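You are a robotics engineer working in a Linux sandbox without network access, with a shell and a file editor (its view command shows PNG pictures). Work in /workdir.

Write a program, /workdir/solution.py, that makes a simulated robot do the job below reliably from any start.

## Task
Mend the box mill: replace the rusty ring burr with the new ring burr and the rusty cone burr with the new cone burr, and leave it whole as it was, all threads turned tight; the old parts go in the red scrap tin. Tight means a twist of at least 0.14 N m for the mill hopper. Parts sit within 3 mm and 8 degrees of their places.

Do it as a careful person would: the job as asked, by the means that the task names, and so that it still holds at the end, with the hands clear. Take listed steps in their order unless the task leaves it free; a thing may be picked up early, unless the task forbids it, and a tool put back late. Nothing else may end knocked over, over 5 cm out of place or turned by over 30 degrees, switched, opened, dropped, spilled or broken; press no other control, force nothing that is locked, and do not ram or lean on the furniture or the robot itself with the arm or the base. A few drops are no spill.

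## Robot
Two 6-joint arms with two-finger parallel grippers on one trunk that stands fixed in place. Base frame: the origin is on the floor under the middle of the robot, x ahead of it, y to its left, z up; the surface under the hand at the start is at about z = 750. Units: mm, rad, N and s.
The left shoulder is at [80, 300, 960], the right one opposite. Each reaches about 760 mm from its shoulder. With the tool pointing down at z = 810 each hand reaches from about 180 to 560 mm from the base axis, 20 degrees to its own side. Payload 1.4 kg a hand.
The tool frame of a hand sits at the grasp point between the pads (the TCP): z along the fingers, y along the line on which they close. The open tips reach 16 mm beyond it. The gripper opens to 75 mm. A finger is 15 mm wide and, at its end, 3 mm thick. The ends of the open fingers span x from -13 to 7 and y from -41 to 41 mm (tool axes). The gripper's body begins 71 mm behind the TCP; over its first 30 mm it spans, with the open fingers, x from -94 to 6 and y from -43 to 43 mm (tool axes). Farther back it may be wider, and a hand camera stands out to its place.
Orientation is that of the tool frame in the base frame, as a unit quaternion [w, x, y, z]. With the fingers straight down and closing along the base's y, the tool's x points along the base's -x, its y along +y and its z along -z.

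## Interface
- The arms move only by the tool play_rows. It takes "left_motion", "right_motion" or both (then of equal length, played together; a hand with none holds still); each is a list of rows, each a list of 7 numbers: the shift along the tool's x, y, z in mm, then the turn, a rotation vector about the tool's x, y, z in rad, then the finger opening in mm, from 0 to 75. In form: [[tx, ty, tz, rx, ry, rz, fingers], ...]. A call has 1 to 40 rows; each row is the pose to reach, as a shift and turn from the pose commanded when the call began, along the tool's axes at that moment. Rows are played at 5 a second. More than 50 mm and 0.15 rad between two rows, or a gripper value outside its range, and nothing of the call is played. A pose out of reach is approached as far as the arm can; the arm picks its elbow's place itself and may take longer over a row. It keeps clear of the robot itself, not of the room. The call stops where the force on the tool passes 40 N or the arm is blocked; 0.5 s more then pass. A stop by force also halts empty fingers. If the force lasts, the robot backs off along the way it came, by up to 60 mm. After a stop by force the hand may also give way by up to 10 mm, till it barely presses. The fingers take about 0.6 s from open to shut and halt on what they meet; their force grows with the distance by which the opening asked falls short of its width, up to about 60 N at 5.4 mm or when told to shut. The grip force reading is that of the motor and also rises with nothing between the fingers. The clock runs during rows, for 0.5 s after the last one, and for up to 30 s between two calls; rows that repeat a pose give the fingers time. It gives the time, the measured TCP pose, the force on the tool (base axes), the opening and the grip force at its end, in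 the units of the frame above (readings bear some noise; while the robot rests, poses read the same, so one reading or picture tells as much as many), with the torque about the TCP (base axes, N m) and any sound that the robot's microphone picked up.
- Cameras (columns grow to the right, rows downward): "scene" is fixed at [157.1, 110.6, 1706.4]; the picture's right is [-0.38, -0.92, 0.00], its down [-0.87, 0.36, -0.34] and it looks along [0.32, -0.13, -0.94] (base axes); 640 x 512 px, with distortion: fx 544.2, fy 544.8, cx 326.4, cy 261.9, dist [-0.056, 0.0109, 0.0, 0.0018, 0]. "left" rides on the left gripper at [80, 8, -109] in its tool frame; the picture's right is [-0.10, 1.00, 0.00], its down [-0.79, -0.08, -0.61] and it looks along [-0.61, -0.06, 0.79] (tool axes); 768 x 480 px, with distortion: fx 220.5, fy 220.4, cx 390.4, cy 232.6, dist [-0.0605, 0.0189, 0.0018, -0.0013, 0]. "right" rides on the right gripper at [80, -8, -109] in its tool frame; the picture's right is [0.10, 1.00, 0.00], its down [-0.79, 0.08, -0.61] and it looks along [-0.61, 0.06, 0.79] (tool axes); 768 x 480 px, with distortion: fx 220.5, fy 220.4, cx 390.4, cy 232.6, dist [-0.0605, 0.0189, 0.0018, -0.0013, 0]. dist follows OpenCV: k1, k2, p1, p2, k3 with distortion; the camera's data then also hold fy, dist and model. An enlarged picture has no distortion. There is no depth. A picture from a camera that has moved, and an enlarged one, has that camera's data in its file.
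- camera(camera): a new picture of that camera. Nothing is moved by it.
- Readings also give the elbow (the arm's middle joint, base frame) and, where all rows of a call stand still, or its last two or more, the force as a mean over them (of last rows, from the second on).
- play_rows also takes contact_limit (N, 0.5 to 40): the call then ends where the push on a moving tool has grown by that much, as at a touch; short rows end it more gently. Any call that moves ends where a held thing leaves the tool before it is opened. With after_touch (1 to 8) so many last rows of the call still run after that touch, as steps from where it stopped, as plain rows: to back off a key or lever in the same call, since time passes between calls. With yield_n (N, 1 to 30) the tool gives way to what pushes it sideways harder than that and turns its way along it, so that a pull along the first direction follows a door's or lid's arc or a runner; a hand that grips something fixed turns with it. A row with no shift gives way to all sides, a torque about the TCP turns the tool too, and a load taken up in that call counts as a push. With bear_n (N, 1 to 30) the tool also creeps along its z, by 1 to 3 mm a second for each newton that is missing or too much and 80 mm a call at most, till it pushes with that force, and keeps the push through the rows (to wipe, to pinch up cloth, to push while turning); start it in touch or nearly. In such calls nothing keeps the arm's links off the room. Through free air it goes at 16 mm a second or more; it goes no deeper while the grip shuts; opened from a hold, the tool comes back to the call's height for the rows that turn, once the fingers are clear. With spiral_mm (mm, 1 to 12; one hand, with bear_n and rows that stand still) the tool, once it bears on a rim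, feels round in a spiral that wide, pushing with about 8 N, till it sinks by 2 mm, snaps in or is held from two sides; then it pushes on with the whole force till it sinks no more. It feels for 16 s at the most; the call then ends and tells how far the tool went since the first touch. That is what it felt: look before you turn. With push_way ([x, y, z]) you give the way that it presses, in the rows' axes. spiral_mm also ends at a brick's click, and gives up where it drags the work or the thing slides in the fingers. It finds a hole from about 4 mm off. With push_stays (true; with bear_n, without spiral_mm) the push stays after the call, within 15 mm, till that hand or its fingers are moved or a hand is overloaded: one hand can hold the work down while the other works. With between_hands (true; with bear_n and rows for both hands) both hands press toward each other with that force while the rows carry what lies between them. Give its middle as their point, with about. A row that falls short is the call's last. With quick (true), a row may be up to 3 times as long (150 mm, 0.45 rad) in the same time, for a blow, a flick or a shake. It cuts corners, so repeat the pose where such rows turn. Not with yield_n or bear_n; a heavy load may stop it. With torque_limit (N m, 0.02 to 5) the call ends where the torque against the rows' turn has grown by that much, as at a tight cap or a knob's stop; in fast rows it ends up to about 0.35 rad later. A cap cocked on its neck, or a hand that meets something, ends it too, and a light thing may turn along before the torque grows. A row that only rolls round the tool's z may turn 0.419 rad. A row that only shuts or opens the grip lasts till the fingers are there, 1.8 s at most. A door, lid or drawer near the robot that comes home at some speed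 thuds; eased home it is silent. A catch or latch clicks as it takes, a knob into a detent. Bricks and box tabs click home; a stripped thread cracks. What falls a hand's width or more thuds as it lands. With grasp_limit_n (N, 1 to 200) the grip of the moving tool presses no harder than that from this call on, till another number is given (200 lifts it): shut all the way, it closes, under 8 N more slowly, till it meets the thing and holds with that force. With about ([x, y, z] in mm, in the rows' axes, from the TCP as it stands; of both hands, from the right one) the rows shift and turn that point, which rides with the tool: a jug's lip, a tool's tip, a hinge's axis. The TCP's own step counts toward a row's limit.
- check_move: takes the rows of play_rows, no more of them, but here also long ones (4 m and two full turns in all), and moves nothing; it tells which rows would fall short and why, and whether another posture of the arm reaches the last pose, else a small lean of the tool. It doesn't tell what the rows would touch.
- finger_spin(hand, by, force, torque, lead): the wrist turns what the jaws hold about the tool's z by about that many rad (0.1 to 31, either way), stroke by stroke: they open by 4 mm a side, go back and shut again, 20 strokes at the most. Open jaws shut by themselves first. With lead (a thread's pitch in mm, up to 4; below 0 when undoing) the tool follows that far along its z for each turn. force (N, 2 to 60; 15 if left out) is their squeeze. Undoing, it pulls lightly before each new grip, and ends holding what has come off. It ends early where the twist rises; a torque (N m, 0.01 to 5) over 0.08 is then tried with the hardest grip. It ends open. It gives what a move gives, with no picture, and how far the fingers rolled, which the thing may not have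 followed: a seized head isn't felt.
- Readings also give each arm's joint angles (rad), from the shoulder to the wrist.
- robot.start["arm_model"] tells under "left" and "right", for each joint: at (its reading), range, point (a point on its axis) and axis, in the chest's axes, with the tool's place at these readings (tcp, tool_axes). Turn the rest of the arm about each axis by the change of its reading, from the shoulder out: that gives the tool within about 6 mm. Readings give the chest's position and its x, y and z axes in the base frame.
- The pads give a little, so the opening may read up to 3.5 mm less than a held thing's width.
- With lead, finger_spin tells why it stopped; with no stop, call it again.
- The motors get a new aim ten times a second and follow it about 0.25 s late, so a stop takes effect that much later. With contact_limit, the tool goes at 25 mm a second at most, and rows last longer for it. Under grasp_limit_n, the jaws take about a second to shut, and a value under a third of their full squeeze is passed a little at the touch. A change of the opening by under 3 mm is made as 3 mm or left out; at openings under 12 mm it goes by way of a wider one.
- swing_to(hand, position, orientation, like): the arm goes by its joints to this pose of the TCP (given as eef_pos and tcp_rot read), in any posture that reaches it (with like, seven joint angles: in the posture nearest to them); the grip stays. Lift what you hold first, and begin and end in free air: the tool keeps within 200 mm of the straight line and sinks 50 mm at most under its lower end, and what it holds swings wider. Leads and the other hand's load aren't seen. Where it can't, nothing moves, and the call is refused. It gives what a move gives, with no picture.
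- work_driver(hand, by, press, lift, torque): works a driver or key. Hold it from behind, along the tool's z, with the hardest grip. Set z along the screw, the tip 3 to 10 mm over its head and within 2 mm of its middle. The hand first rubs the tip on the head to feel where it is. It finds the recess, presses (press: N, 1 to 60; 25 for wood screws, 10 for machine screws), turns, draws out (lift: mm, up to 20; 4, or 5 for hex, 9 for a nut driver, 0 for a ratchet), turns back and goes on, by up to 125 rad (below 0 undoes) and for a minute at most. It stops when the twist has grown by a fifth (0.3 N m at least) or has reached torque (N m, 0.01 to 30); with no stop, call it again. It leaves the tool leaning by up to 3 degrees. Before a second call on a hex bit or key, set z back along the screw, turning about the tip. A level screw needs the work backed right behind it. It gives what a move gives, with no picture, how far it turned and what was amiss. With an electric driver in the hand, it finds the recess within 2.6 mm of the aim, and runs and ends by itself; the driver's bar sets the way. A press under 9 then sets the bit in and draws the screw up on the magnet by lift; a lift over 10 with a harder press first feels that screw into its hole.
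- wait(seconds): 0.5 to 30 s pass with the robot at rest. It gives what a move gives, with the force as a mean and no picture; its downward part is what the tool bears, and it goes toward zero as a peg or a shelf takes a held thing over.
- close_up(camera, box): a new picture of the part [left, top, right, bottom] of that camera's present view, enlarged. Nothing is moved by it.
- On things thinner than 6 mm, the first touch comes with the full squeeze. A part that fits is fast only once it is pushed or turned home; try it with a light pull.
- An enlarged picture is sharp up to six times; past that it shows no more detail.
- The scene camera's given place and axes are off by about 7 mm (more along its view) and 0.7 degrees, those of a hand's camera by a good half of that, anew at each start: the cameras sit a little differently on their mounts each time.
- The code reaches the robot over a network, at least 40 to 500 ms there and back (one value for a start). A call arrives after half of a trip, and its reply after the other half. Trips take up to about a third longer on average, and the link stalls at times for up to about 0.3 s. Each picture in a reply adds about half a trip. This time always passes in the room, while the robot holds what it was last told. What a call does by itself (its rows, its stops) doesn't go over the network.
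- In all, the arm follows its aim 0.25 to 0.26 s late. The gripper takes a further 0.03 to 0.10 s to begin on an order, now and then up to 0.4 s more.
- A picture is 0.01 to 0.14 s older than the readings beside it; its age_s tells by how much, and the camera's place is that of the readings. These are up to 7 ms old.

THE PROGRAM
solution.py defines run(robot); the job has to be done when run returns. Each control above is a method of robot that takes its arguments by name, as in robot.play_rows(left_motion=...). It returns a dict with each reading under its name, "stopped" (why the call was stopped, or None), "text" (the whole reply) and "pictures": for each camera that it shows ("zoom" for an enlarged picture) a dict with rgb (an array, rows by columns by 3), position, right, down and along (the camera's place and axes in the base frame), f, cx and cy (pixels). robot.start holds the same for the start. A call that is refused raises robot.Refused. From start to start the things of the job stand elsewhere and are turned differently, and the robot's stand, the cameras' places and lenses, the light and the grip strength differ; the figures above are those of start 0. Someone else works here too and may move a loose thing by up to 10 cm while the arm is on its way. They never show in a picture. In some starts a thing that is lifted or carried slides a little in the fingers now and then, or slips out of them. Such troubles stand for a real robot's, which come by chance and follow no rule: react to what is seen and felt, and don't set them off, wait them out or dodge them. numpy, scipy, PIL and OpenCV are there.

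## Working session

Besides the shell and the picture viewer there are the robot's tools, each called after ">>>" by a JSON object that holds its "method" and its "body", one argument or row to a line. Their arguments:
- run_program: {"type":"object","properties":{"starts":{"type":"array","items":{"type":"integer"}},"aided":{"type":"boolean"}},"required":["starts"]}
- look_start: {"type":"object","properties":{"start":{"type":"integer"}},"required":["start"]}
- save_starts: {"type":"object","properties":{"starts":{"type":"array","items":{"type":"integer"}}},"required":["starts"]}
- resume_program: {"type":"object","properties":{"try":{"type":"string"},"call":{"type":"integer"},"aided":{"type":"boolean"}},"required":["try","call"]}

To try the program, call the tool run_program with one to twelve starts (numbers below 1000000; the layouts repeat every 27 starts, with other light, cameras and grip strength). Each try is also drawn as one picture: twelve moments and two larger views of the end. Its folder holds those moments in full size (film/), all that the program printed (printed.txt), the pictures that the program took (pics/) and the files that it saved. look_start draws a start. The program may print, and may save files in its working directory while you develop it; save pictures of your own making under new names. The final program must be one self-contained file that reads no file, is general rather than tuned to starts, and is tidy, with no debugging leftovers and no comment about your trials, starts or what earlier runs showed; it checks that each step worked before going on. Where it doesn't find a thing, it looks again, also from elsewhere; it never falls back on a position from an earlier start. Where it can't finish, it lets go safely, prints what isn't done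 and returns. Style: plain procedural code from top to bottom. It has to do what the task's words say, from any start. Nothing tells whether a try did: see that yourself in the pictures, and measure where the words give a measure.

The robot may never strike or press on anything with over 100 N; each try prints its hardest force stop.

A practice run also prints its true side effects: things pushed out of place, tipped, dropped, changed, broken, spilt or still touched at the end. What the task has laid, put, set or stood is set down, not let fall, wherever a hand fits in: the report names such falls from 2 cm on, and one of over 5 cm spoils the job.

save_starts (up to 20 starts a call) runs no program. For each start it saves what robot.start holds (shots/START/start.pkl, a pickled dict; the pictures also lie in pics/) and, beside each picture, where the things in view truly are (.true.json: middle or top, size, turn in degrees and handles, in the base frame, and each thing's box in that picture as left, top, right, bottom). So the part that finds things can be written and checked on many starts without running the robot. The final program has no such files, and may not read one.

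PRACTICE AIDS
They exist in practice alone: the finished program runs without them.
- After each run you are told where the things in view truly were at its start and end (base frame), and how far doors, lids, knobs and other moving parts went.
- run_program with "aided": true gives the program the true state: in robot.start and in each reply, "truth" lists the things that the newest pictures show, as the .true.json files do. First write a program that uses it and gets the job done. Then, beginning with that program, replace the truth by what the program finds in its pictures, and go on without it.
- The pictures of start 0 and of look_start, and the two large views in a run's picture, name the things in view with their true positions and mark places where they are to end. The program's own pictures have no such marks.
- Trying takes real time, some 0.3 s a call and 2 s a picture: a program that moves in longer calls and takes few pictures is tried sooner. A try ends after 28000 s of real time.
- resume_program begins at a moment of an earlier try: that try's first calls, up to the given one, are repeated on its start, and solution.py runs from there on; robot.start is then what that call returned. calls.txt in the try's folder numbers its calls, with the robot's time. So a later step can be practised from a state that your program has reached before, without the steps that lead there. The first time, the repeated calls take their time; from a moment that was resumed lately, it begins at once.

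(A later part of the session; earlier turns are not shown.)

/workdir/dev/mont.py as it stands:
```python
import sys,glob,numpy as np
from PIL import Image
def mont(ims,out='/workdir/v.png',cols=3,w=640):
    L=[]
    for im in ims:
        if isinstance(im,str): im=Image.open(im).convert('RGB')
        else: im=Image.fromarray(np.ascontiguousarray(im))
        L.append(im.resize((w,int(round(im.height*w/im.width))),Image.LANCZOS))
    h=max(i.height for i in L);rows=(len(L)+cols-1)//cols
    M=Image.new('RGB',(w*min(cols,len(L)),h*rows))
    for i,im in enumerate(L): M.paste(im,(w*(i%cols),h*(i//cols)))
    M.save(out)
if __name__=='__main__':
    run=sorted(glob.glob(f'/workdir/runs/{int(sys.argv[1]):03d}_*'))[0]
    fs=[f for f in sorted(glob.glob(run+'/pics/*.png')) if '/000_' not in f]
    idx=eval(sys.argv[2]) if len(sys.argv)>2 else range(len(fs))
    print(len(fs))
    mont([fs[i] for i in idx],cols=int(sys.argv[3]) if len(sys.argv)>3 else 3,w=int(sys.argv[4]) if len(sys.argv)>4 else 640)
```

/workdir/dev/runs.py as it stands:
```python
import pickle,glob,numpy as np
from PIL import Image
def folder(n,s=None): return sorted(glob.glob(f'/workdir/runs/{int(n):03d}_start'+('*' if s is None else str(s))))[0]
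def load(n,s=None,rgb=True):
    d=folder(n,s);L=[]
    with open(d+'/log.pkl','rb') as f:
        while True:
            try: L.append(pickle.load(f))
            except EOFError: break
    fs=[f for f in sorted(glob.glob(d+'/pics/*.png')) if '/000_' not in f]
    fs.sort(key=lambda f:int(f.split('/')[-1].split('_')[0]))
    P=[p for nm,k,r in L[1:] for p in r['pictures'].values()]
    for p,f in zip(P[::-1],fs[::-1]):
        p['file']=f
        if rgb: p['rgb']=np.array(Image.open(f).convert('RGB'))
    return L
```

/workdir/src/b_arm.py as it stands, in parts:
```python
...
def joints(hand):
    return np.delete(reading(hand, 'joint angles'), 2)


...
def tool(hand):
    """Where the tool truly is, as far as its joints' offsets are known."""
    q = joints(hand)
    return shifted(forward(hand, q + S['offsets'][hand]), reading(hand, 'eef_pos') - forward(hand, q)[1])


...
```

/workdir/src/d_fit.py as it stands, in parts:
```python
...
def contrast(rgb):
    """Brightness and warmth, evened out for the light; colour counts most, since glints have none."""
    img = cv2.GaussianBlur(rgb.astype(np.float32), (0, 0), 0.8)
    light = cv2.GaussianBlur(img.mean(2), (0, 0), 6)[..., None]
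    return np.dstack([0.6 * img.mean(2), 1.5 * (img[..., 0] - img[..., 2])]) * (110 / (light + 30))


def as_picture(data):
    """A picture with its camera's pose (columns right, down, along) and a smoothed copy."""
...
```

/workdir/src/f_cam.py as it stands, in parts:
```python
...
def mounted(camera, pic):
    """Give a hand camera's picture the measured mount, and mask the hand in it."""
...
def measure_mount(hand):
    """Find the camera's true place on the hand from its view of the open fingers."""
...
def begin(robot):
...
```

>>> {"method": "run_program", "body": {
  "starts": [1,2,3,4,6,8,11,14,16,20,22,23],
  "aided": true
}}

```text
start 1: the program ran to its end; ended at 49 s after 36 calls; force stops 0; side effects: none; picture: runs/020_start1/film.png
truly, at the start (base frame, mm): box mill middle [482.0, 287.0, 826.0], turned -77.0 degrees; new ring burr middle [514.0, -95.0, 776.0], turned 161.0 degrees; new cone burr middle [446.0, -210.0, 783.0], turned -4.0 degrees; mill hopper middle [482.0, 287.0, 860.0], turned -77.0 degrees; mill crank middle [490.0, 253.0, 906.0], turned -77.0 degrees; rusty ring burr middle [482.0, 287.0, 845.0], turned -77.0 degrees; rusty cone burr middle [482.0, 287.0, 852.0], turned -77.0 degrees; red scrap tin top [489.0, 39.0, 754.0], turned -172.0 degrees; spares board middle [488.0, -150.0, 758.0], turned -90.0 degrees; blue gym shorts middle [420.0, 748.0, 785.0], its own corners (two of the hem, then the upper outer ends) [[451.0, 791.0, 755.0], [353.0, 771.0, 755.0], [354.0, 809.0, 774.0], [430.0, 858.0, 756.0]], the middle of its top edge [334.0, 746.0, 807.0], 21% lying open; shallow washing basket middle [410.0, 740.0, 772.0], turned 0.0 degrees; red scrap tin middle [489.0, 39.0, 764.0], turned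 -172.0 degrees
truly, at the end (base frame, mm): box mill middle [482.0, 287.0, 826.0], turned -77.0 degrees; new ring burr middle [514.0, -95.0, 776.0], turned 161.0 degrees; new cone burr middle [446.0, -210.0, 783.0], turned -4.0 degrees; mill hopper middle [482.0, 287.0, 860.0], turned -77.0 degrees; mill crank middle [490.0, 253.0, 906.0], turned -77.0 degrees; rusty ring burr middle [482.0, 287.0, 845.0], turned -77.0 degrees; rusty cone burr middle [482.0, 287.0, 852.0], turned -77.0 degrees; red scrap tin top [489.0, 39.0, 754.0], turned -172.0 degrees; spares board middle [488.0, -150.0, 758.0], turned -90.0 degrees; red scrap tin middle [489.0, 39.0, 764.0], turned -172.0 degrees; box mill leaflet middle [805.0, 64.0, 883.0], turned -91.0 degrees

start 2: the program ran to its end; ended at 53 s after 36 calls; force stops 0; side effects: none; picture: runs/020_start2/film.png
truly, at the start (base frame, mm): box mill middle [522.0, 373.0, 826.0], turned -119.0 degrees; new ring burr middle [481.0, -149.0, 770.0], turned -141.0 degrees; new cone burr middle [555.0, -71.0, 783.0], turned -87.0 degrees; mill hopper middle [522.0, 373.0, 860.0], turned -119.0 degrees; mill crank middle [506.0, 343.0, 906.0], turned -119.0 degrees; rusty ring burr middle [522.0, 373.0, 845.0], turned -119.0 degrees; rusty cone burr middle [522.0, 373.0, 852.0], turned -119.0 degrees; red scrap tin top [521.0, 126.0, 754.0], turned -41.0 degrees; spares board middle [538.0, -100.0, 758.0], turned -90.0 degrees; shallow washing basket middle [460.0, 790.0, 772.0], turned 0.0 degrees; blue gym shorts middle [470.0, 798.0, 785.0], its own corners (two of the hem, then the upper outer ends) [[501.0, 841.0, 755.0], [403.0, 821.0, 755.0], [404.0, 859.0, 774.0], [480.0, 908.0,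 756.0]], the middle of its top edge [384.0, 796.0, 807.0], 21% lying open
truly, at the end (base frame, mm): box mill middle [522.0, 373.0, 826.0], turned -119.0 degrees; new ring burr middle [481.0, -149.0, 770.0], turned -141.0 degrees; new cone burr middle [555.0, -71.0, 783.0], turned -87.0 degrees; mill hopper middle [522.0, 373.0, 860.0], turned -119.0 degrees; mill crank middle [506.0, 343.0, 906.0], turned -119.0 degrees; rusty ring burr middle [522.0, 373.0, 845.0], turned -119.0 degrees; rusty cone burr middle [522.0, 373.0, 852.0], turned -119.0 degrees; red scrap tin top [521.0, 126.0, 754.0], turned -41.0 degrees; spares board middle [538.0, -100.0, 758.0], turned -90.0 degrees; red scrap tin middle [521.0, 126.0, 764.0], turned -41.0 degrees; box mill leaflet middle [860.0, 100.0, 883.0], turned -90.0 degrees

start 3: the program ran to its end; ended at 39 s after 35 calls; force stops 0; side effects: none; picture: runs/020_start3/film.png
truly, at the start (base frame, mm): box mill middle [549.0, 174.0, 826.0], turned -145.0 degrees; new ring burr middle [516.0, -193.0, 776.0], turned 178.0 degrees; new cone burr middle [454.0, -273.0, 783.0], turned -63.0 degrees; mill hopper middle [549.0, 174.0, 860.0], turned -145.0 degrees; mill crank middle [521.0, 154.0, 906.0], turned -145.0 degrees; rusty ring burr middle [549.0, 174.0, 845.0], turned -145.0 degrees; rusty cone burr middle [549.0, 174.0, 852.0], turned -145.0 degrees; red scrap tin top [442.0, -61.0, 754.0], turned 54.0 degrees; spares board middle [488.0, -250.0, 758.0], turned -90.0 degrees; red scrap tin middle [442.0, -61.0, 764.0], turned 54.0 degrees; shallow washing basket middle [410.0, 640.0, 772.0], turned 0.0 degrees; blue gym shorts middle [420.0, 648.0, 785.0], its own corners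 (two of the hem, then the upper outer ends) [[451.0, 691.0, 755.0], [353.0, 671.0, 755.0], [354.0, 709.0, 774.0], [430.0, 758.0, 756.0]], the middle of its top edge [334.0, 646.0, 807.0], 21% lying open
truly, at the end (base frame, mm): box mill middle [549.0, 174.0, 826.0], turned -145.0 degrees; new ring burr middle [516.0, -193.0, 776.0], turned 178.0 degrees; new cone burr middle [454.0, -273.0, 783.0], turned -63.0 degrees; mill hopper middle [549.0, 174.0, 860.0], turned -145.0 degrees; mill crank middle [521.0, 154.0, 906.0], turned -145.0 degrees; rusty ring burr middle [549.0, 174.0, 845.0], turned -145.0 degrees; rusty cone burr middle [549.0, 174.0, 852.0], turned -145.0 degrees; red scrap tin top [442.0, -61.0, 754.0], turned 54.0 degrees; spares board middle [488.0, -250.0, 758.0], turned -90.0 degrees; red scrap tin middle [442.0, -61.0, 764.0], turned 54.0 degrees; box mill leaflet middle [810.0, -50.0, 883.0], turned -90.0 degrees; blue gym shorts middle [420.0, 648.0, 785.0], its own corners (two of the hem, then the upper outer ends) [[451.0, 691.0, 755.0], [353.0, 671.0, 755.0], [354.0, 709.0, 774.0], [430.0, 758.0, 756.0]], the middle of its top edge [334.0, 646.0, 807.0], 21% lying open; shallow washing basket middle [410.0, 640.0, 772.0], turned 0.0 degrees

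start 4: the program ran to its end; ended at 50 s after 35 calls; force stops 0; side effects: none; picture: runs/020_start4/film.png
truly, at the start (base frame, mm): box mill middle [416.0, -60.0, 826.0], turned -176.0 degrees; new ring burr middle [218.0, -479.0, 771.0], turned -102.0 degrees; new cone burr middle [116.0, -486.0, 783.0], turned 33.0 degrees; mill hopper middle [416.0, -60.0, 860.0], turned -176.0 degrees; mill crank middle [381.0, -62.0, 906.0], turned -176.0 degrees; rusty ring burr middle [416.0, -60.0, 845.0], turned -176.0 degrees; rusty cone burr middle [416.0, -60.0, 852.0], turned -176.0 degrees; red scrap tin top [303.0, -266.0, 754.0], turned -166.0 degrees; red scrap tin middle [303.0, -266.0, 764.0], turned -166.0 degrees; box mill leaflet middle [537.0, -537.0, 883.0], turned -135.0 degrees; spares board middle [168.0, -451.0, 758.0], turned -135.0 degrees; shallow washing basket middle [742.0, 233.0, 772.0], turned -45.0 degrees; blue gym shorts middle [755.0, 232.0, 785.0], its own corners (two of the hem, then the upper outer ends) [[808.0, 240.0, 755.0], [724.0, 295.0, 755.0], [752.0, 322.0, 774.0], [840.0, 303.0, 756.0]], the middle of its top edge [693.0, 292.0, 807.0], 21% lying open
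truly, at the end (base frame, mm): box mill middle [416.0, -60.0, 826.0], turned -176.0 degrees; new ring burr middle [218.0, -479.0, 771.0], turned -102.0 degrees; new cone burr middle [116.0, -486.0, 783.0], turned 33.0 degrees; mill hopper middle [416.0, -60.0, 860.0], turned -176.0 degrees; mill crank middle [381.0, -62.0, 906.0], turned -176.0 degrees; rusty ring burr middle [416.0, -60.0, 845.0], turned -176.0 degrees; rusty cone burr middle [416.0, -60.0, 852.0], turned -176.0 degrees; red scrap tin top [303.0, -266.0, 754.0], turned -166.0 degrees; spares board middle [168.0, -451.0, 758.0], turned -135.0 degrees; red scrap tin middle [303.0, -266.0, 764.0], turned -166.0 degrees; box mill leaflet middle [537.0, -537.0, 883.0], turned -135.0 degrees

start 6: the program ran to its end; ended at 46 s after 36 calls; force stops 0; side effects: none; picture: runs/020_start6/film.png
truly, at the start (base frame, mm): box mill middle [456.0, 351.0, 826.0], turned -76.0 degrees; new ring burr middle [447.0, -158.0, 776.0], turned -126.0 degrees; new cone burr middle [566.0, -107.0, 759.0], turned 107.0 degrees; mill hopper middle [456.0, 351.0, 860.0], turned -76.0 degrees; mill crank middle [465.0, 317.0, 906.0], turned -76.0 degrees; rusty ring burr middle [456.0, 351.0, 845.0], turned -76.0 degrees; rusty cone burr middle [456.0, 351.0, 852.0], turned -76.0 degrees; red scrap tin top [482.0, 36.0, 754.0], turned 113.0 degrees; spares board middle [488.0, -150.0, 758.0], turned -90.0 degrees; shallow washing basket middle [410.0, 740.0, 772.0], turned 0.0 degrees; blue gym shorts middle [420.0, 748.0, 785.0], its own corners (two of the hem, then the upper outer ends) [[451.0, 791.0, 755.0], [353.0, 771.0, 755.0], [354.0, 809.0, 774.0], [430.0, 858.0, 756.0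]], the middle of its top edge [334.0, 746.0, 807.0], 21% lying open; red scrap tin middle [482.0, 36.0, 764.0], turned 113.0 degrees
truly, at the end (base frame, mm): box mill middle [456.0, 351.0, 826.0], turned -76.0 degrees; new ring burr middle [447.0, -158.0, 776.0], turned -126.0 degrees; new cone burr middle [566.0, -107.0, 759.0], turned 107.0 degrees; mill hopper middle [456.0, 351.0, 860.0], turned -76.0 degrees; mill crank middle [465.0, 317.0, 906.0], turned -76.0 degrees; rusty ring burr middle [456.0, 351.0, 845.0], turned -76.0 degrees; rusty cone burr middle [456.0, 351.0, 852.0], turned -76.0 degrees; red scrap tin top [482.0, 36.0, 754.0], turned 113.0 degrees; spares board middle [488.0, -150.0, 758.0], turned -90.0 degrees; red scrap tin middle [482.0, 36.0, 764.0], turned 113.0 degrees; box mill leaflet middle [807.0, 64.0, 883.0], turned -89.0 degrees

start 8: the program ran to its end; ended at 38 s after 35 calls; force stops 0; side effects: none; picture: runs/020_start8/film.png
truly, at the start (base frame, mm): box mill middle [479.0, -53.0, 826.0], turned -128.0 degrees; new ring burr middle [385.0, -405.0, 770.0], turned -141.0 degrees; new cone burr middle [284.0, -429.0, 783.0], turned -98.0 degrees; mill hopper middle [479.0, -53.0, 860.0], turned -128.0 degrees; mill crank middle [458.0, -80.0, 906.0], turned -128.0 degrees; rusty ring burr middle [479.0, -53.0, 845.0], turned -128.0 degrees; rusty cone burr middle [479.0, -53.0, 852.0], turned -128.0 degrees; red scrap tin top [542.0, -258.0, 754.0], turned 6.0 degrees; spares board middle [310.0, -380.0, 758.0], turned -135.0 degrees; red scrap tin middle [542.0, -258.0, 764.0], turned 6.0 degrees; box mill leaflet middle [679.0, -466.0, 883.0], turned -135.0 degrees
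truly, at the end (base frame, mm): box mill middle [479.0, -53.0, 826.0], turned -128.0 degrees; new ring burr middle [385.0, -405.0, 770.0], turned -141.0 degrees; new cone burr middle [284.0, -429.0, 783.0], turned -98.0 degrees; mill hopper middle [479.0, -53.0, 860.0], turned -128.0 degrees; mill crank middle [458.0, -80.0, 906.0], turned -128.0 degrees; rusty ring burr middle [479.0, -53.0, 845.0], turned -128.0 degrees; rusty cone burr middle [479.0, -53.0, 852.0], turned -128.0 degrees; red scrap tin top [542.0, -258.0, 754.0], turned 6.0 degrees; spares board middle [310.0, -380.0, 758.0], turned -135.0 degrees; red scrap tin middle [542.0, -258.0, 764.0], turned 6.0 degrees; box mill leaflet middle [679.0, -466.0, 883.0], turned -135.0 degrees

start 11: the program ran to its end; ended at 47 s after 36 calls; force stops 0; side effects: none; picture: runs/020_start11/film.png
truly, at the start (base frame, mm): box mill middle [453.0, 400.0, 826.0], turned -135.0 degrees; new ring burr middle [475.0, -180.0, 771.0], turned -71.0 degrees; new cone burr middle [567.0, -42.0, 759.0], turned 76.0 degrees; mill hopper middle [453.0, 400.0, 860.0], turned -135.0 degrees; mill crank middle [428.0, 375.0, 906.0], turned -135.0 degrees; rusty ring burr middle [453.0, 400.0, 845.0], turned -135.0 degrees; rusty cone burr middle [453.0, 400.0, 852.0], turned -135.0 degrees; red scrap tin top [499.0, 91.0, 754.0], turned 172.0 degrees; spares board middle [488.0, -100.0, 758.0], turned -90.0 degrees; shallow washing basket middle [410.0, 790.0, 772.0], turned 0.0 degrees; blue gym shorts middle [420.0, 798.0, 785.0], its own corners (two of the hem, then the upper outer ends) [[451.0, 841.0, 755.0], [353.0, 821.0, 755.0], [354.0, 859.0, 774.0], [430.0, 908.0, 756.0]],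 the middle of its top edge [334.0, 796.0, 807.0], 21% lying open; red scrap tin middle [499.0, 91.0, 764.0], turned 172.0 degrees
truly, at the end (base frame, mm): box mill middle [453.0, 400.0, 826.0], turned -135.0 degrees; new ring burr middle [475.0, -180.0, 771.0], turned -71.0 degrees; new cone burr middle [567.0, -42.0, 759.0], turned 76.0 degrees; mill hopper middle [453.0, 400.0, 860.0], turned -135.0 degrees; mill crank middle [428.0, 375.0, 906.0], turned -135.0 degrees; rusty ring burr middle [453.0, 400.0, 845.0], turned -135.0 degrees; rusty cone burr middle [453.0, 400.0, 852.0], turned -135.0 degrees; red scrap tin top [499.0, 91.0, 754.0], turned 172.0 degrees; spares board middle [488.0, -100.0, 758.0], turned -90.0 degrees; red scrap tin middle [499.0, 91.0, 764.0], turned 172.0 degrees; box mill leaflet middle [810.0, 100.0, 883.0], turned -90.0 degrees

start 14: the program ran to its end; ended at 43 s after 35 calls; force stops 0; side effects: none; picture: runs/020_start14/film.png
truly, at the start (base frame, mm): box mill middle [512.0, 204.0, 826.0], turned -64.0 degrees; new ring burr middle [529.0, -302.0, 776.0], turned -19.0 degrees; new cone burr middle [407.0, -188.0, 759.0], turned -76.0 degrees; mill hopper middle [512.0, 204.0, 860.0], turned -64.0 degrees; mill crank middle [528.0, 173.0, 906.0], turned -64.0 degrees; rusty ring burr middle [512.0, 204.0, 845.0], turned -64.0 degrees; rusty cone burr middle [512.0, 204.0, 852.0], turned -64.0 degrees; red scrap tin top [561.0, -1.0, 754.0], turned -39.0 degrees; spares board middle [488.0, -250.0, 758.0], turned -90.0 degrees; shallow washing basket middle [410.0, 640.0, 772.0], turned 0.0 degrees; red scrap tin middle [561.0, -1.0, 764.0], turned -39.0 degrees; blue gym shorts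 middle [420.0, 648.0, 785.0], its own corners (two of the hem, then the upper outer ends) [[451.0, 691.0, 755.0], [353.0, 671.0, 755.0], [354.0, 709.0, 774.0], [430.0, 758.0, 756.0]], the middle of its top edge [334.0, 646.0, 807.0], 21% lying open
truly, at the end (base frame, mm): box mill middle [512.0, 204.0, 826.0], turned -64.0 degrees; new ring burr middle [529.0, -302.0, 776.0], turned -19.0 degrees; new cone burr middle [407.0, -188.0, 759.0], turned -76.0 degrees; mill hopper middle [512.0, 204.0, 860.0], turned -64.0 degrees; mill crank middle [528.0, 173.0, 906.0], turned -64.0 degrees; rusty ring burr middle [512.0, 204.0, 845.0], turned -64.0 degrees; rusty cone burr middle [512.0, 204.0, 852.0], turned -64.0 degrees; red scrap tin top [561.0, -1.0, 754.0], turned -39.0 degrees; spares board middle [488.0, -250.0, 758.0], turned -90.0 degrees; red scrap tin middle [561.0, -1.0, 764.0], turned -39.0 degrees; blue gym shorts middle [420.0, 648.0, 785.0], its own corners (two of the hem, then the upper outer ends) [[451.0, 691.0, 755.0], [353.0, 671.0, 755.0], [354.0, 709.0, 774.0], [430.0, 758.0, 756.0]], the middle of its top edge [334.0, 646.0, 807.0], 21% lying open; box mill leaflet middle [810.0, -50.0, 883.0], turned -90.0 degrees; shallow washing basket middle [410.0, 640.0, 772.0], turned 0.0 degrees

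start 16: the program ran to its end; ended at 49 s after 35 calls; force stops 0; side effects: none; picture: runs/020_start16/film.png
truly, at the start (base frame, mm): box mill middle [454.0, 183.0, 826.0], turned -97.0 degrees; new ring burr middle [445.0, -215.0, 776.0], turned -165.0 degrees; new cone burr middle [411.0, -276.0, 759.0], turned -107.0 degrees; mill hopper middle [454.0, 183.0, 860.0], turned -97.0 degrees; mill crank middle [449.0, 149.0, 906.0], turned -97.0 degrees; rusty cone burr middle [454.0, 183.0, 852.0], turned -97.0 degrees; red scrap tin top [550.0, -51.0, 754.0], turned -48.0 degrees; spares board middle [488.0, -250.0, 758.0], turned -90.0 degrees; red scrap tin middle [550.0, -51.0, 764.0], turned -48.0 degrees; shallow washing basket middle [410.0, 640.0, 772.0], turned 0.0 degrees; blue gym shorts middle [420.0, 648.0, 785.0], its own corners (two of the hem, then the upper outer ends) [[451.0, 691.0, 755.0], [353.0, 671.0, 755.0], [354.0, 709.0, 774.0], [430.0, 758.0, 756.0]], the middle of its top edge [334.0, 646.0, 807.0], 21% lying open
truly, at the end (base frame, mm): box mill middle [454.0, 183.0, 826.0], turned -97.0 degrees; new ring burr middle [445.0, -215.0, 776.0], turned -165.0 degrees; new cone burr middle [411.0, -276.0, 759.0], turned -107.0 degrees; mill hopper middle [454.0, 183.0, 860.0], turned -97.0 degrees; mill crank middle [449.0, 149.0, 906.0], turned -97.0 degrees; rusty cone burr middle [454.0, 183.0, 852.0], turned -97.0 degrees; red scrap tin top [550.0, -51.0, 754.0], turned -48.0 degrees; spares board middle [488.0, -250.0, 758.0], turned -90.0 degrees; red scrap tin middle [550.0, -51.0, 764.0], turned -48.0 degrees; blue gym shorts middle [420.0, 648.0, 785.0], its own corners (two of the hem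, then the upper outer ends) [[451.0, 691.0, 755.0], [353.0, 671.0, 755.0], [354.0, 709.0, 774.0], [430.0, 758.0, 756.0]], the middle of its top edge [334.0, 646.0, 807.0], 21% lying open; shallow washing basket middle [410.0, 640.0, 772.0], turned 0.0 degrees

start 20: the program ran to its end; ended at 47 s after 36 calls; force stops 0; side effects: none; picture: runs/020_start20/film.png
truly, at the start (base frame, mm): box mill middle [491.0, 297.0, 826.0], turned -81.0 degrees; new ring burr middle [461.0, -110.0, 776.0], turned -15.0 degrees; new cone burr middle [565.0, -94.0, 759.0], turned -70.0 degrees; mill hopper middle [491.0, 297.0, 860.0], turned -81.0 degrees; mill crank middle [496.0, 263.0, 906.0], turned -81.0 degrees; rusty ring burr middle [491.0, 297.0, 845.0], turned -81.0 degrees; rusty cone burr middle [491.0, 297.0, 852.0], turned -81.0 degrees; red scrap tin top [475.0, 41.0, 754.0], turned -131.0 degrees; spares board middle [488.0, -150.0, 758.0], turned -90.0 degrees; shallow washing basket middle [410.0, 740.0, 772.0], turned 0.0 degrees; blue gym shorts middle [420.0, 748.0, 785.0], its own corners (two of the hem, then the upper outer ends) [[451.0, 791.0, 755.0], [353.0, 771.0, 755.0], [354.0, 809.0, 774.0], [430.0, 858.0, 756.0]], the middle of its top edge [334.0, 746.0, 807.0], 21% lying open; red scrap tin middle [475.0, 41.0, 764.0], turned -131.0 degrees
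truly, at the end (base frame, mm): box mill middle [491.0, 297.0, 826.0], turned -81.0 degrees; new ring burr middle [461.0, -110.0, 776.0], turned -15.0 degrees; new cone burr middle [565.0, -94.0, 759.0], turned -70.0 degrees; mill hopper middle [491.0, 297.0, 860.0], turned -81.0 degrees; mill crank middle [496.0, 263.0, 906.0], turned -81.0 degrees; rusty ring burr middle [491.0, 297.0, 845.0], turned -81.0 degrees; rusty cone burr middle [491.0, 297.0, 852.0], turned -81.0 degrees; red scrap tin top [475.0, 41.0, 754.0], turned -131.0 degrees; spares board middle [488.0, -150.0, 758.0], turned -90.0 degrees; red scrap tin middle [475.0, 41.0, 764.0], turned -131.0 degrees; box mill leaflet middle [810.0, 50.0, 883.0], turned -90.0 degrees

start 22: the program ran to its end; ended at 56 s after 36 calls; force stops 0; side effects: none; picture: runs/020_start22/film.png
truly, at the start (base frame, mm): box mill middle [495.0, 255.0, 826.0], turned -114.0 degrees; new ring burr middle [440.0, -342.0, 770.0], turned 180.0 degrees; new cone burr middle [453.0, -266.0, 783.0], turned 92.0 degrees; mill hopper middle [495.0, 255.0, 860.0], turned -114.0 degrees; mill crank middle [481.0, 223.0, 906.0], turned -114.0 degrees; rusty ring burr middle [495.0, 255.0, 845.0], turned -114.0 degrees; rusty cone burr middle [495.0, 255.0, 852.0], turned -114.0 degrees; red scrap tin top [402.0, 8.0, 754.0], turned -126.0 degrees; spares board middle [438.0, -250.0, 758.0], turned -90.0 degrees; blue gym shorts middle [370.0, 648.0, 785.0], its own corners (two of the hem, then the upper outer ends) [[401.0, 691.0, 755.0], [303.0, 671.0, 755.0], [304.0, 709.0, 774.0], [380.0, 758.0, 756.0]], the middle of its top edge [284.0, 646.0, 807.0], 21% lying open; shallow washing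 basket middle [360.0, 640.0, 772.0], turned 0.0 degrees; red scrap tin middle [402.0, 8.0, 764.0], turned -126.0 degrees
truly, at the end (base frame, mm): box mill middle [495.0, 255.0, 826.0], turned -114.0 degrees; new ring burr middle [440.0, -342.0, 770.0], turned 180.0 degrees; new cone burr middle [453.0, -266.0, 783.0], turned 92.0 degrees; mill hopper middle [495.0, 255.0, 860.0], turned -114.0 degrees; mill crank middle [481.0, 223.0, 906.0], turned -114.0 degrees; rusty ring burr middle [495.0, 255.0, 845.0], turned -114.0 degrees; rusty cone burr middle [495.0, 255.0, 852.0], turned -114.0 degrees; red scrap tin top [402.0, 8.0, 754.0], turned -126.0 degrees; spares board middle [438.0, -250.0, 758.0], turned -90.0 degrees; red scrap tin middle [402.0, 8.0, 764.0], turned -126.0 degrees; box mill leaflet middle [754.0, -15.0, 883.0], turned -91.0 degrees; blue gym shorts middle [370.0, 648.0, 785.0], its own corners (two of the hem, then the upper outer ends) [[401.0, 691.0, 755.0], [303.0, 671.0, 755.0], [304.0, 709.0, 774.0], [380.0, 758.0, 756.0]], the middle of its top edge [284.0, 646.0, 807.0], 21% lying open; shallow washing basket middle [360.0, 640.0, 772.0], turned 0.0 degrees

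start 23: the program ran to its end; ended at 46 s after 36 calls; force stops 0; side effects: none; picture: runs/020_start23/film.png
truly, at the start (base frame, mm): box mill middle [460.0, 259.0, 826.0], turned -55.0 degrees; new ring burr middle [509.0, -120.0, 776.0], turned -57.0 degrees; new cone burr middle [600.0, -211.0, 759.0], turned 161.0 degrees; mill hopper middle [460.0, 259.0, 860.0], turned -55.0 degrees; mill crank middle [480.0, 231.0, 906.0], turned -55.0 degrees; rusty ring burr middle [460.0, 259.0, 845.0], turned -55.0 degrees; rusty cone burr middle [460.0, 259.0, 852.0], turned -55.0 degrees; red scrap tin top [621.0, 61.0, 754.0], turned 180.0 degrees; spares board middle [538.0, -100.0, 758.0], turned -90.0 degrees; shallow washing basket middle [460.0, 790.0, 772.0], turned 0.0 degrees; blue gym shorts middle [470.0, 798.0, 785.0], its own corners (two of the hem, then the upper outer ends) [[501.0, 841.0, 755.0], [403.0, 821.0, 755.0], [404.0, 859.0, 774.0], [480.0, 908.0, 756.0]], the middle of its top edge [384.0, 796.0, 807.0], 21% lying open; red scrap tin middle [621.0, 61.0, 764.0], turned 180.0 degrees
truly, at the end (base frame, mm): box mill middle [460.0, 259.0, 826.0], turned -55.0 degrees; new ring burr middle [509.0, -120.0, 776.0], turned -57.0 degrees; new cone burr middle [600.0, -211.0, 759.0], turned 161.0 degrees; mill hopper middle [460.0, 259.0, 860.0], turned -55.0 degrees; mill crank middle [480.0, 231.0, 906.0], turned -55.0 degrees; rusty ring burr middle [460.0, 259.0, 845.0], turned -55.0 degrees; rusty cone burr middle [460.0, 259.0, 852.0], turned -55.0 degrees; red scrap tin top [621.0, 61.0, 754.0], turned 180.0 degrees; spares board middle [538.0, -100.0, 758.0], turned -90.0 degrees; red scrap tin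 middle [621.0, 61.0, 764.0], turned 180.0 degrees; box mill leaflet middle [854.0, 98.0, 883.0], turned -89.0 degrees
```

```bash
cd /workdir; for d in runs/020_*; do echo $d $(stat -c '%w' $d/out.txt | cut -c12-19) $(stat -c '%y' $d/log.pkl | cut -c12-19) $(cut -c1-150 $d/out.txt | tr '\n' ' '); done
```

```text
runs/020_start1 07:38:13 07:39:33 mount left 0.8 [ 2.53 -0.04 1.85] mount right 0.84 [-9.81 -0.97 4.7 ]
runs/020_start11 07:36:20 07:37:52 mount left 0.73 [ 6.24 3.83 -6.32] mount right 0.75 [ 2.61 -0.41 -7.72]
runs/020_start14 07:36:28 07:37:52 mount left 0.83 [-3.97 4.2 -2.07] mount right 0.83 [-7.97 2.14 4.02]
runs/020_start16 07:37:14 07:38:42 mount left 0.85 [-1.34 -2.36 3.54] mount right 0.77 [4.2 3.32 1.38]
runs/020_start2 07:36:20 07:37:54 mount left 0.8 [-2.36 -1.81 4.13] mount right 0.83 [ 2.54 -2.41 -0.24]
runs/020_start20 07:37:12 07:38:37 mount left 0.82 [ 3.78 -2.98 -3.77] mount right 0.83 [-8.5 1.74 3.87]
runs/020_start22 07:37:19 07:38:54 mount left 0.77 [-4.55 -2.77 2.32] mount right 0.81 [-1.47 1.45 2.87]
runs/020_start23 07:38:33 07:39:45 mount left 0.8 [2.45 3.43 2.25] mount right 0.79 [-4.52 -2.73 2.33]
runs/020_start3 07:38:06 07:39:17 mount left 0.8 [ 2.74 -0.55 -2.89] mount right 0.82 [-6.95 6.2 6.59]
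runs/020_start4 07:37:15 07:38:47 mount left 0.8 [-5.02 -2.61 2.19] mount right 0.8 [ 5.69 -1.92 0.02] [22] play_rows> right hand out of reach, approached as far as the arm can: row 7 (row 7: the arm would meet the robot's body; short by 0.0 mm and 0 [24] play_rows> right hand out of reach, approached as far as the arm can: row 1 (row 1: the arm would meet the robot's body; short by 7.0 mm and 0 [34] play_rows> right hand out of reach, approached as far as the arm can: row 5 (row 5: the arm would meet the robot's body; short by 0.0 mm and 0
runs/020_start6 07:36:20 07:37:45 mount left 0.81 [-1.68 -6.53 3.6 ] mount right 0.87 [-0.23 1.72 3.38]
runs/020_start8 07:38:04 07:39:17 mount left 0.82 [-0.31 -1.04 -2.8 ] mount right 0.82 [-5.41 2.23 6.83]
```

```bash
cd /workdir/dev; cat > ds.py <<'EOF'
from core import *
from runs import load
from mont import mont
import pickle,os
STARTS=[1,2,3,4,6,8,11,14,16,20,22,23]
class Fake:
    def __init__(s,start): s.start=start;s.Refused=KeyError;s.next=None;s.n=0
    def __getattr__(s,n): return lambda **k:s.next
def dataset(s,run=20):
    f=f'/workdir/dev/cache/{run}_{s}.pkl'
    if os.path.exists(f):
        T,P=pickle.load(open(f,'rb'))
    else:
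        L=load(run,s);R=Fake(L[0][2]);begin(R);P=[];T={};seenm=set()
        for nm,k,r in L:
            for t in r.get('truth',[]):
                if 'centre' in t: T[t['name']]=t
            if 'left_eef_pos' in r: S['now']=r
            R.next=r
            if nm=='close_up' and k['camera'] not in seenm: seenm.add(k['camera']);measure_mount(k['camera']);continue
            if nm in('camera','close_up'):
                p=mounted(k['camera'],as_picture(list(r['pictures'].values())[0]));p['cam']=k['camera'];p.pop('img')
                if k['camera']!='scene':p['q']=joints(k['camera']);p['tool']=tool(k['camera'])
                P.append(p)
        os.makedirs('/workdir/dev/cache',exist_ok=True);pickle.dump((T,P),open(f,'wb'))
    for p in P: p['img']=contrast(p['rgb'])
    return T,P
if __name__=='__main__':
    ims=[]
    for s in STARTS:
        T,P=dataset(s)
        if s in(1,4,8,11,22,23): ims+=[P[0]['rgb'],P[1]['rgb'],P[5 if s in(4,8) else 4]['rgb']]
    mont(ims,cols=3,w=560)
EOF
python3 ds.py >/dev/null
```

```text
(no output)
```

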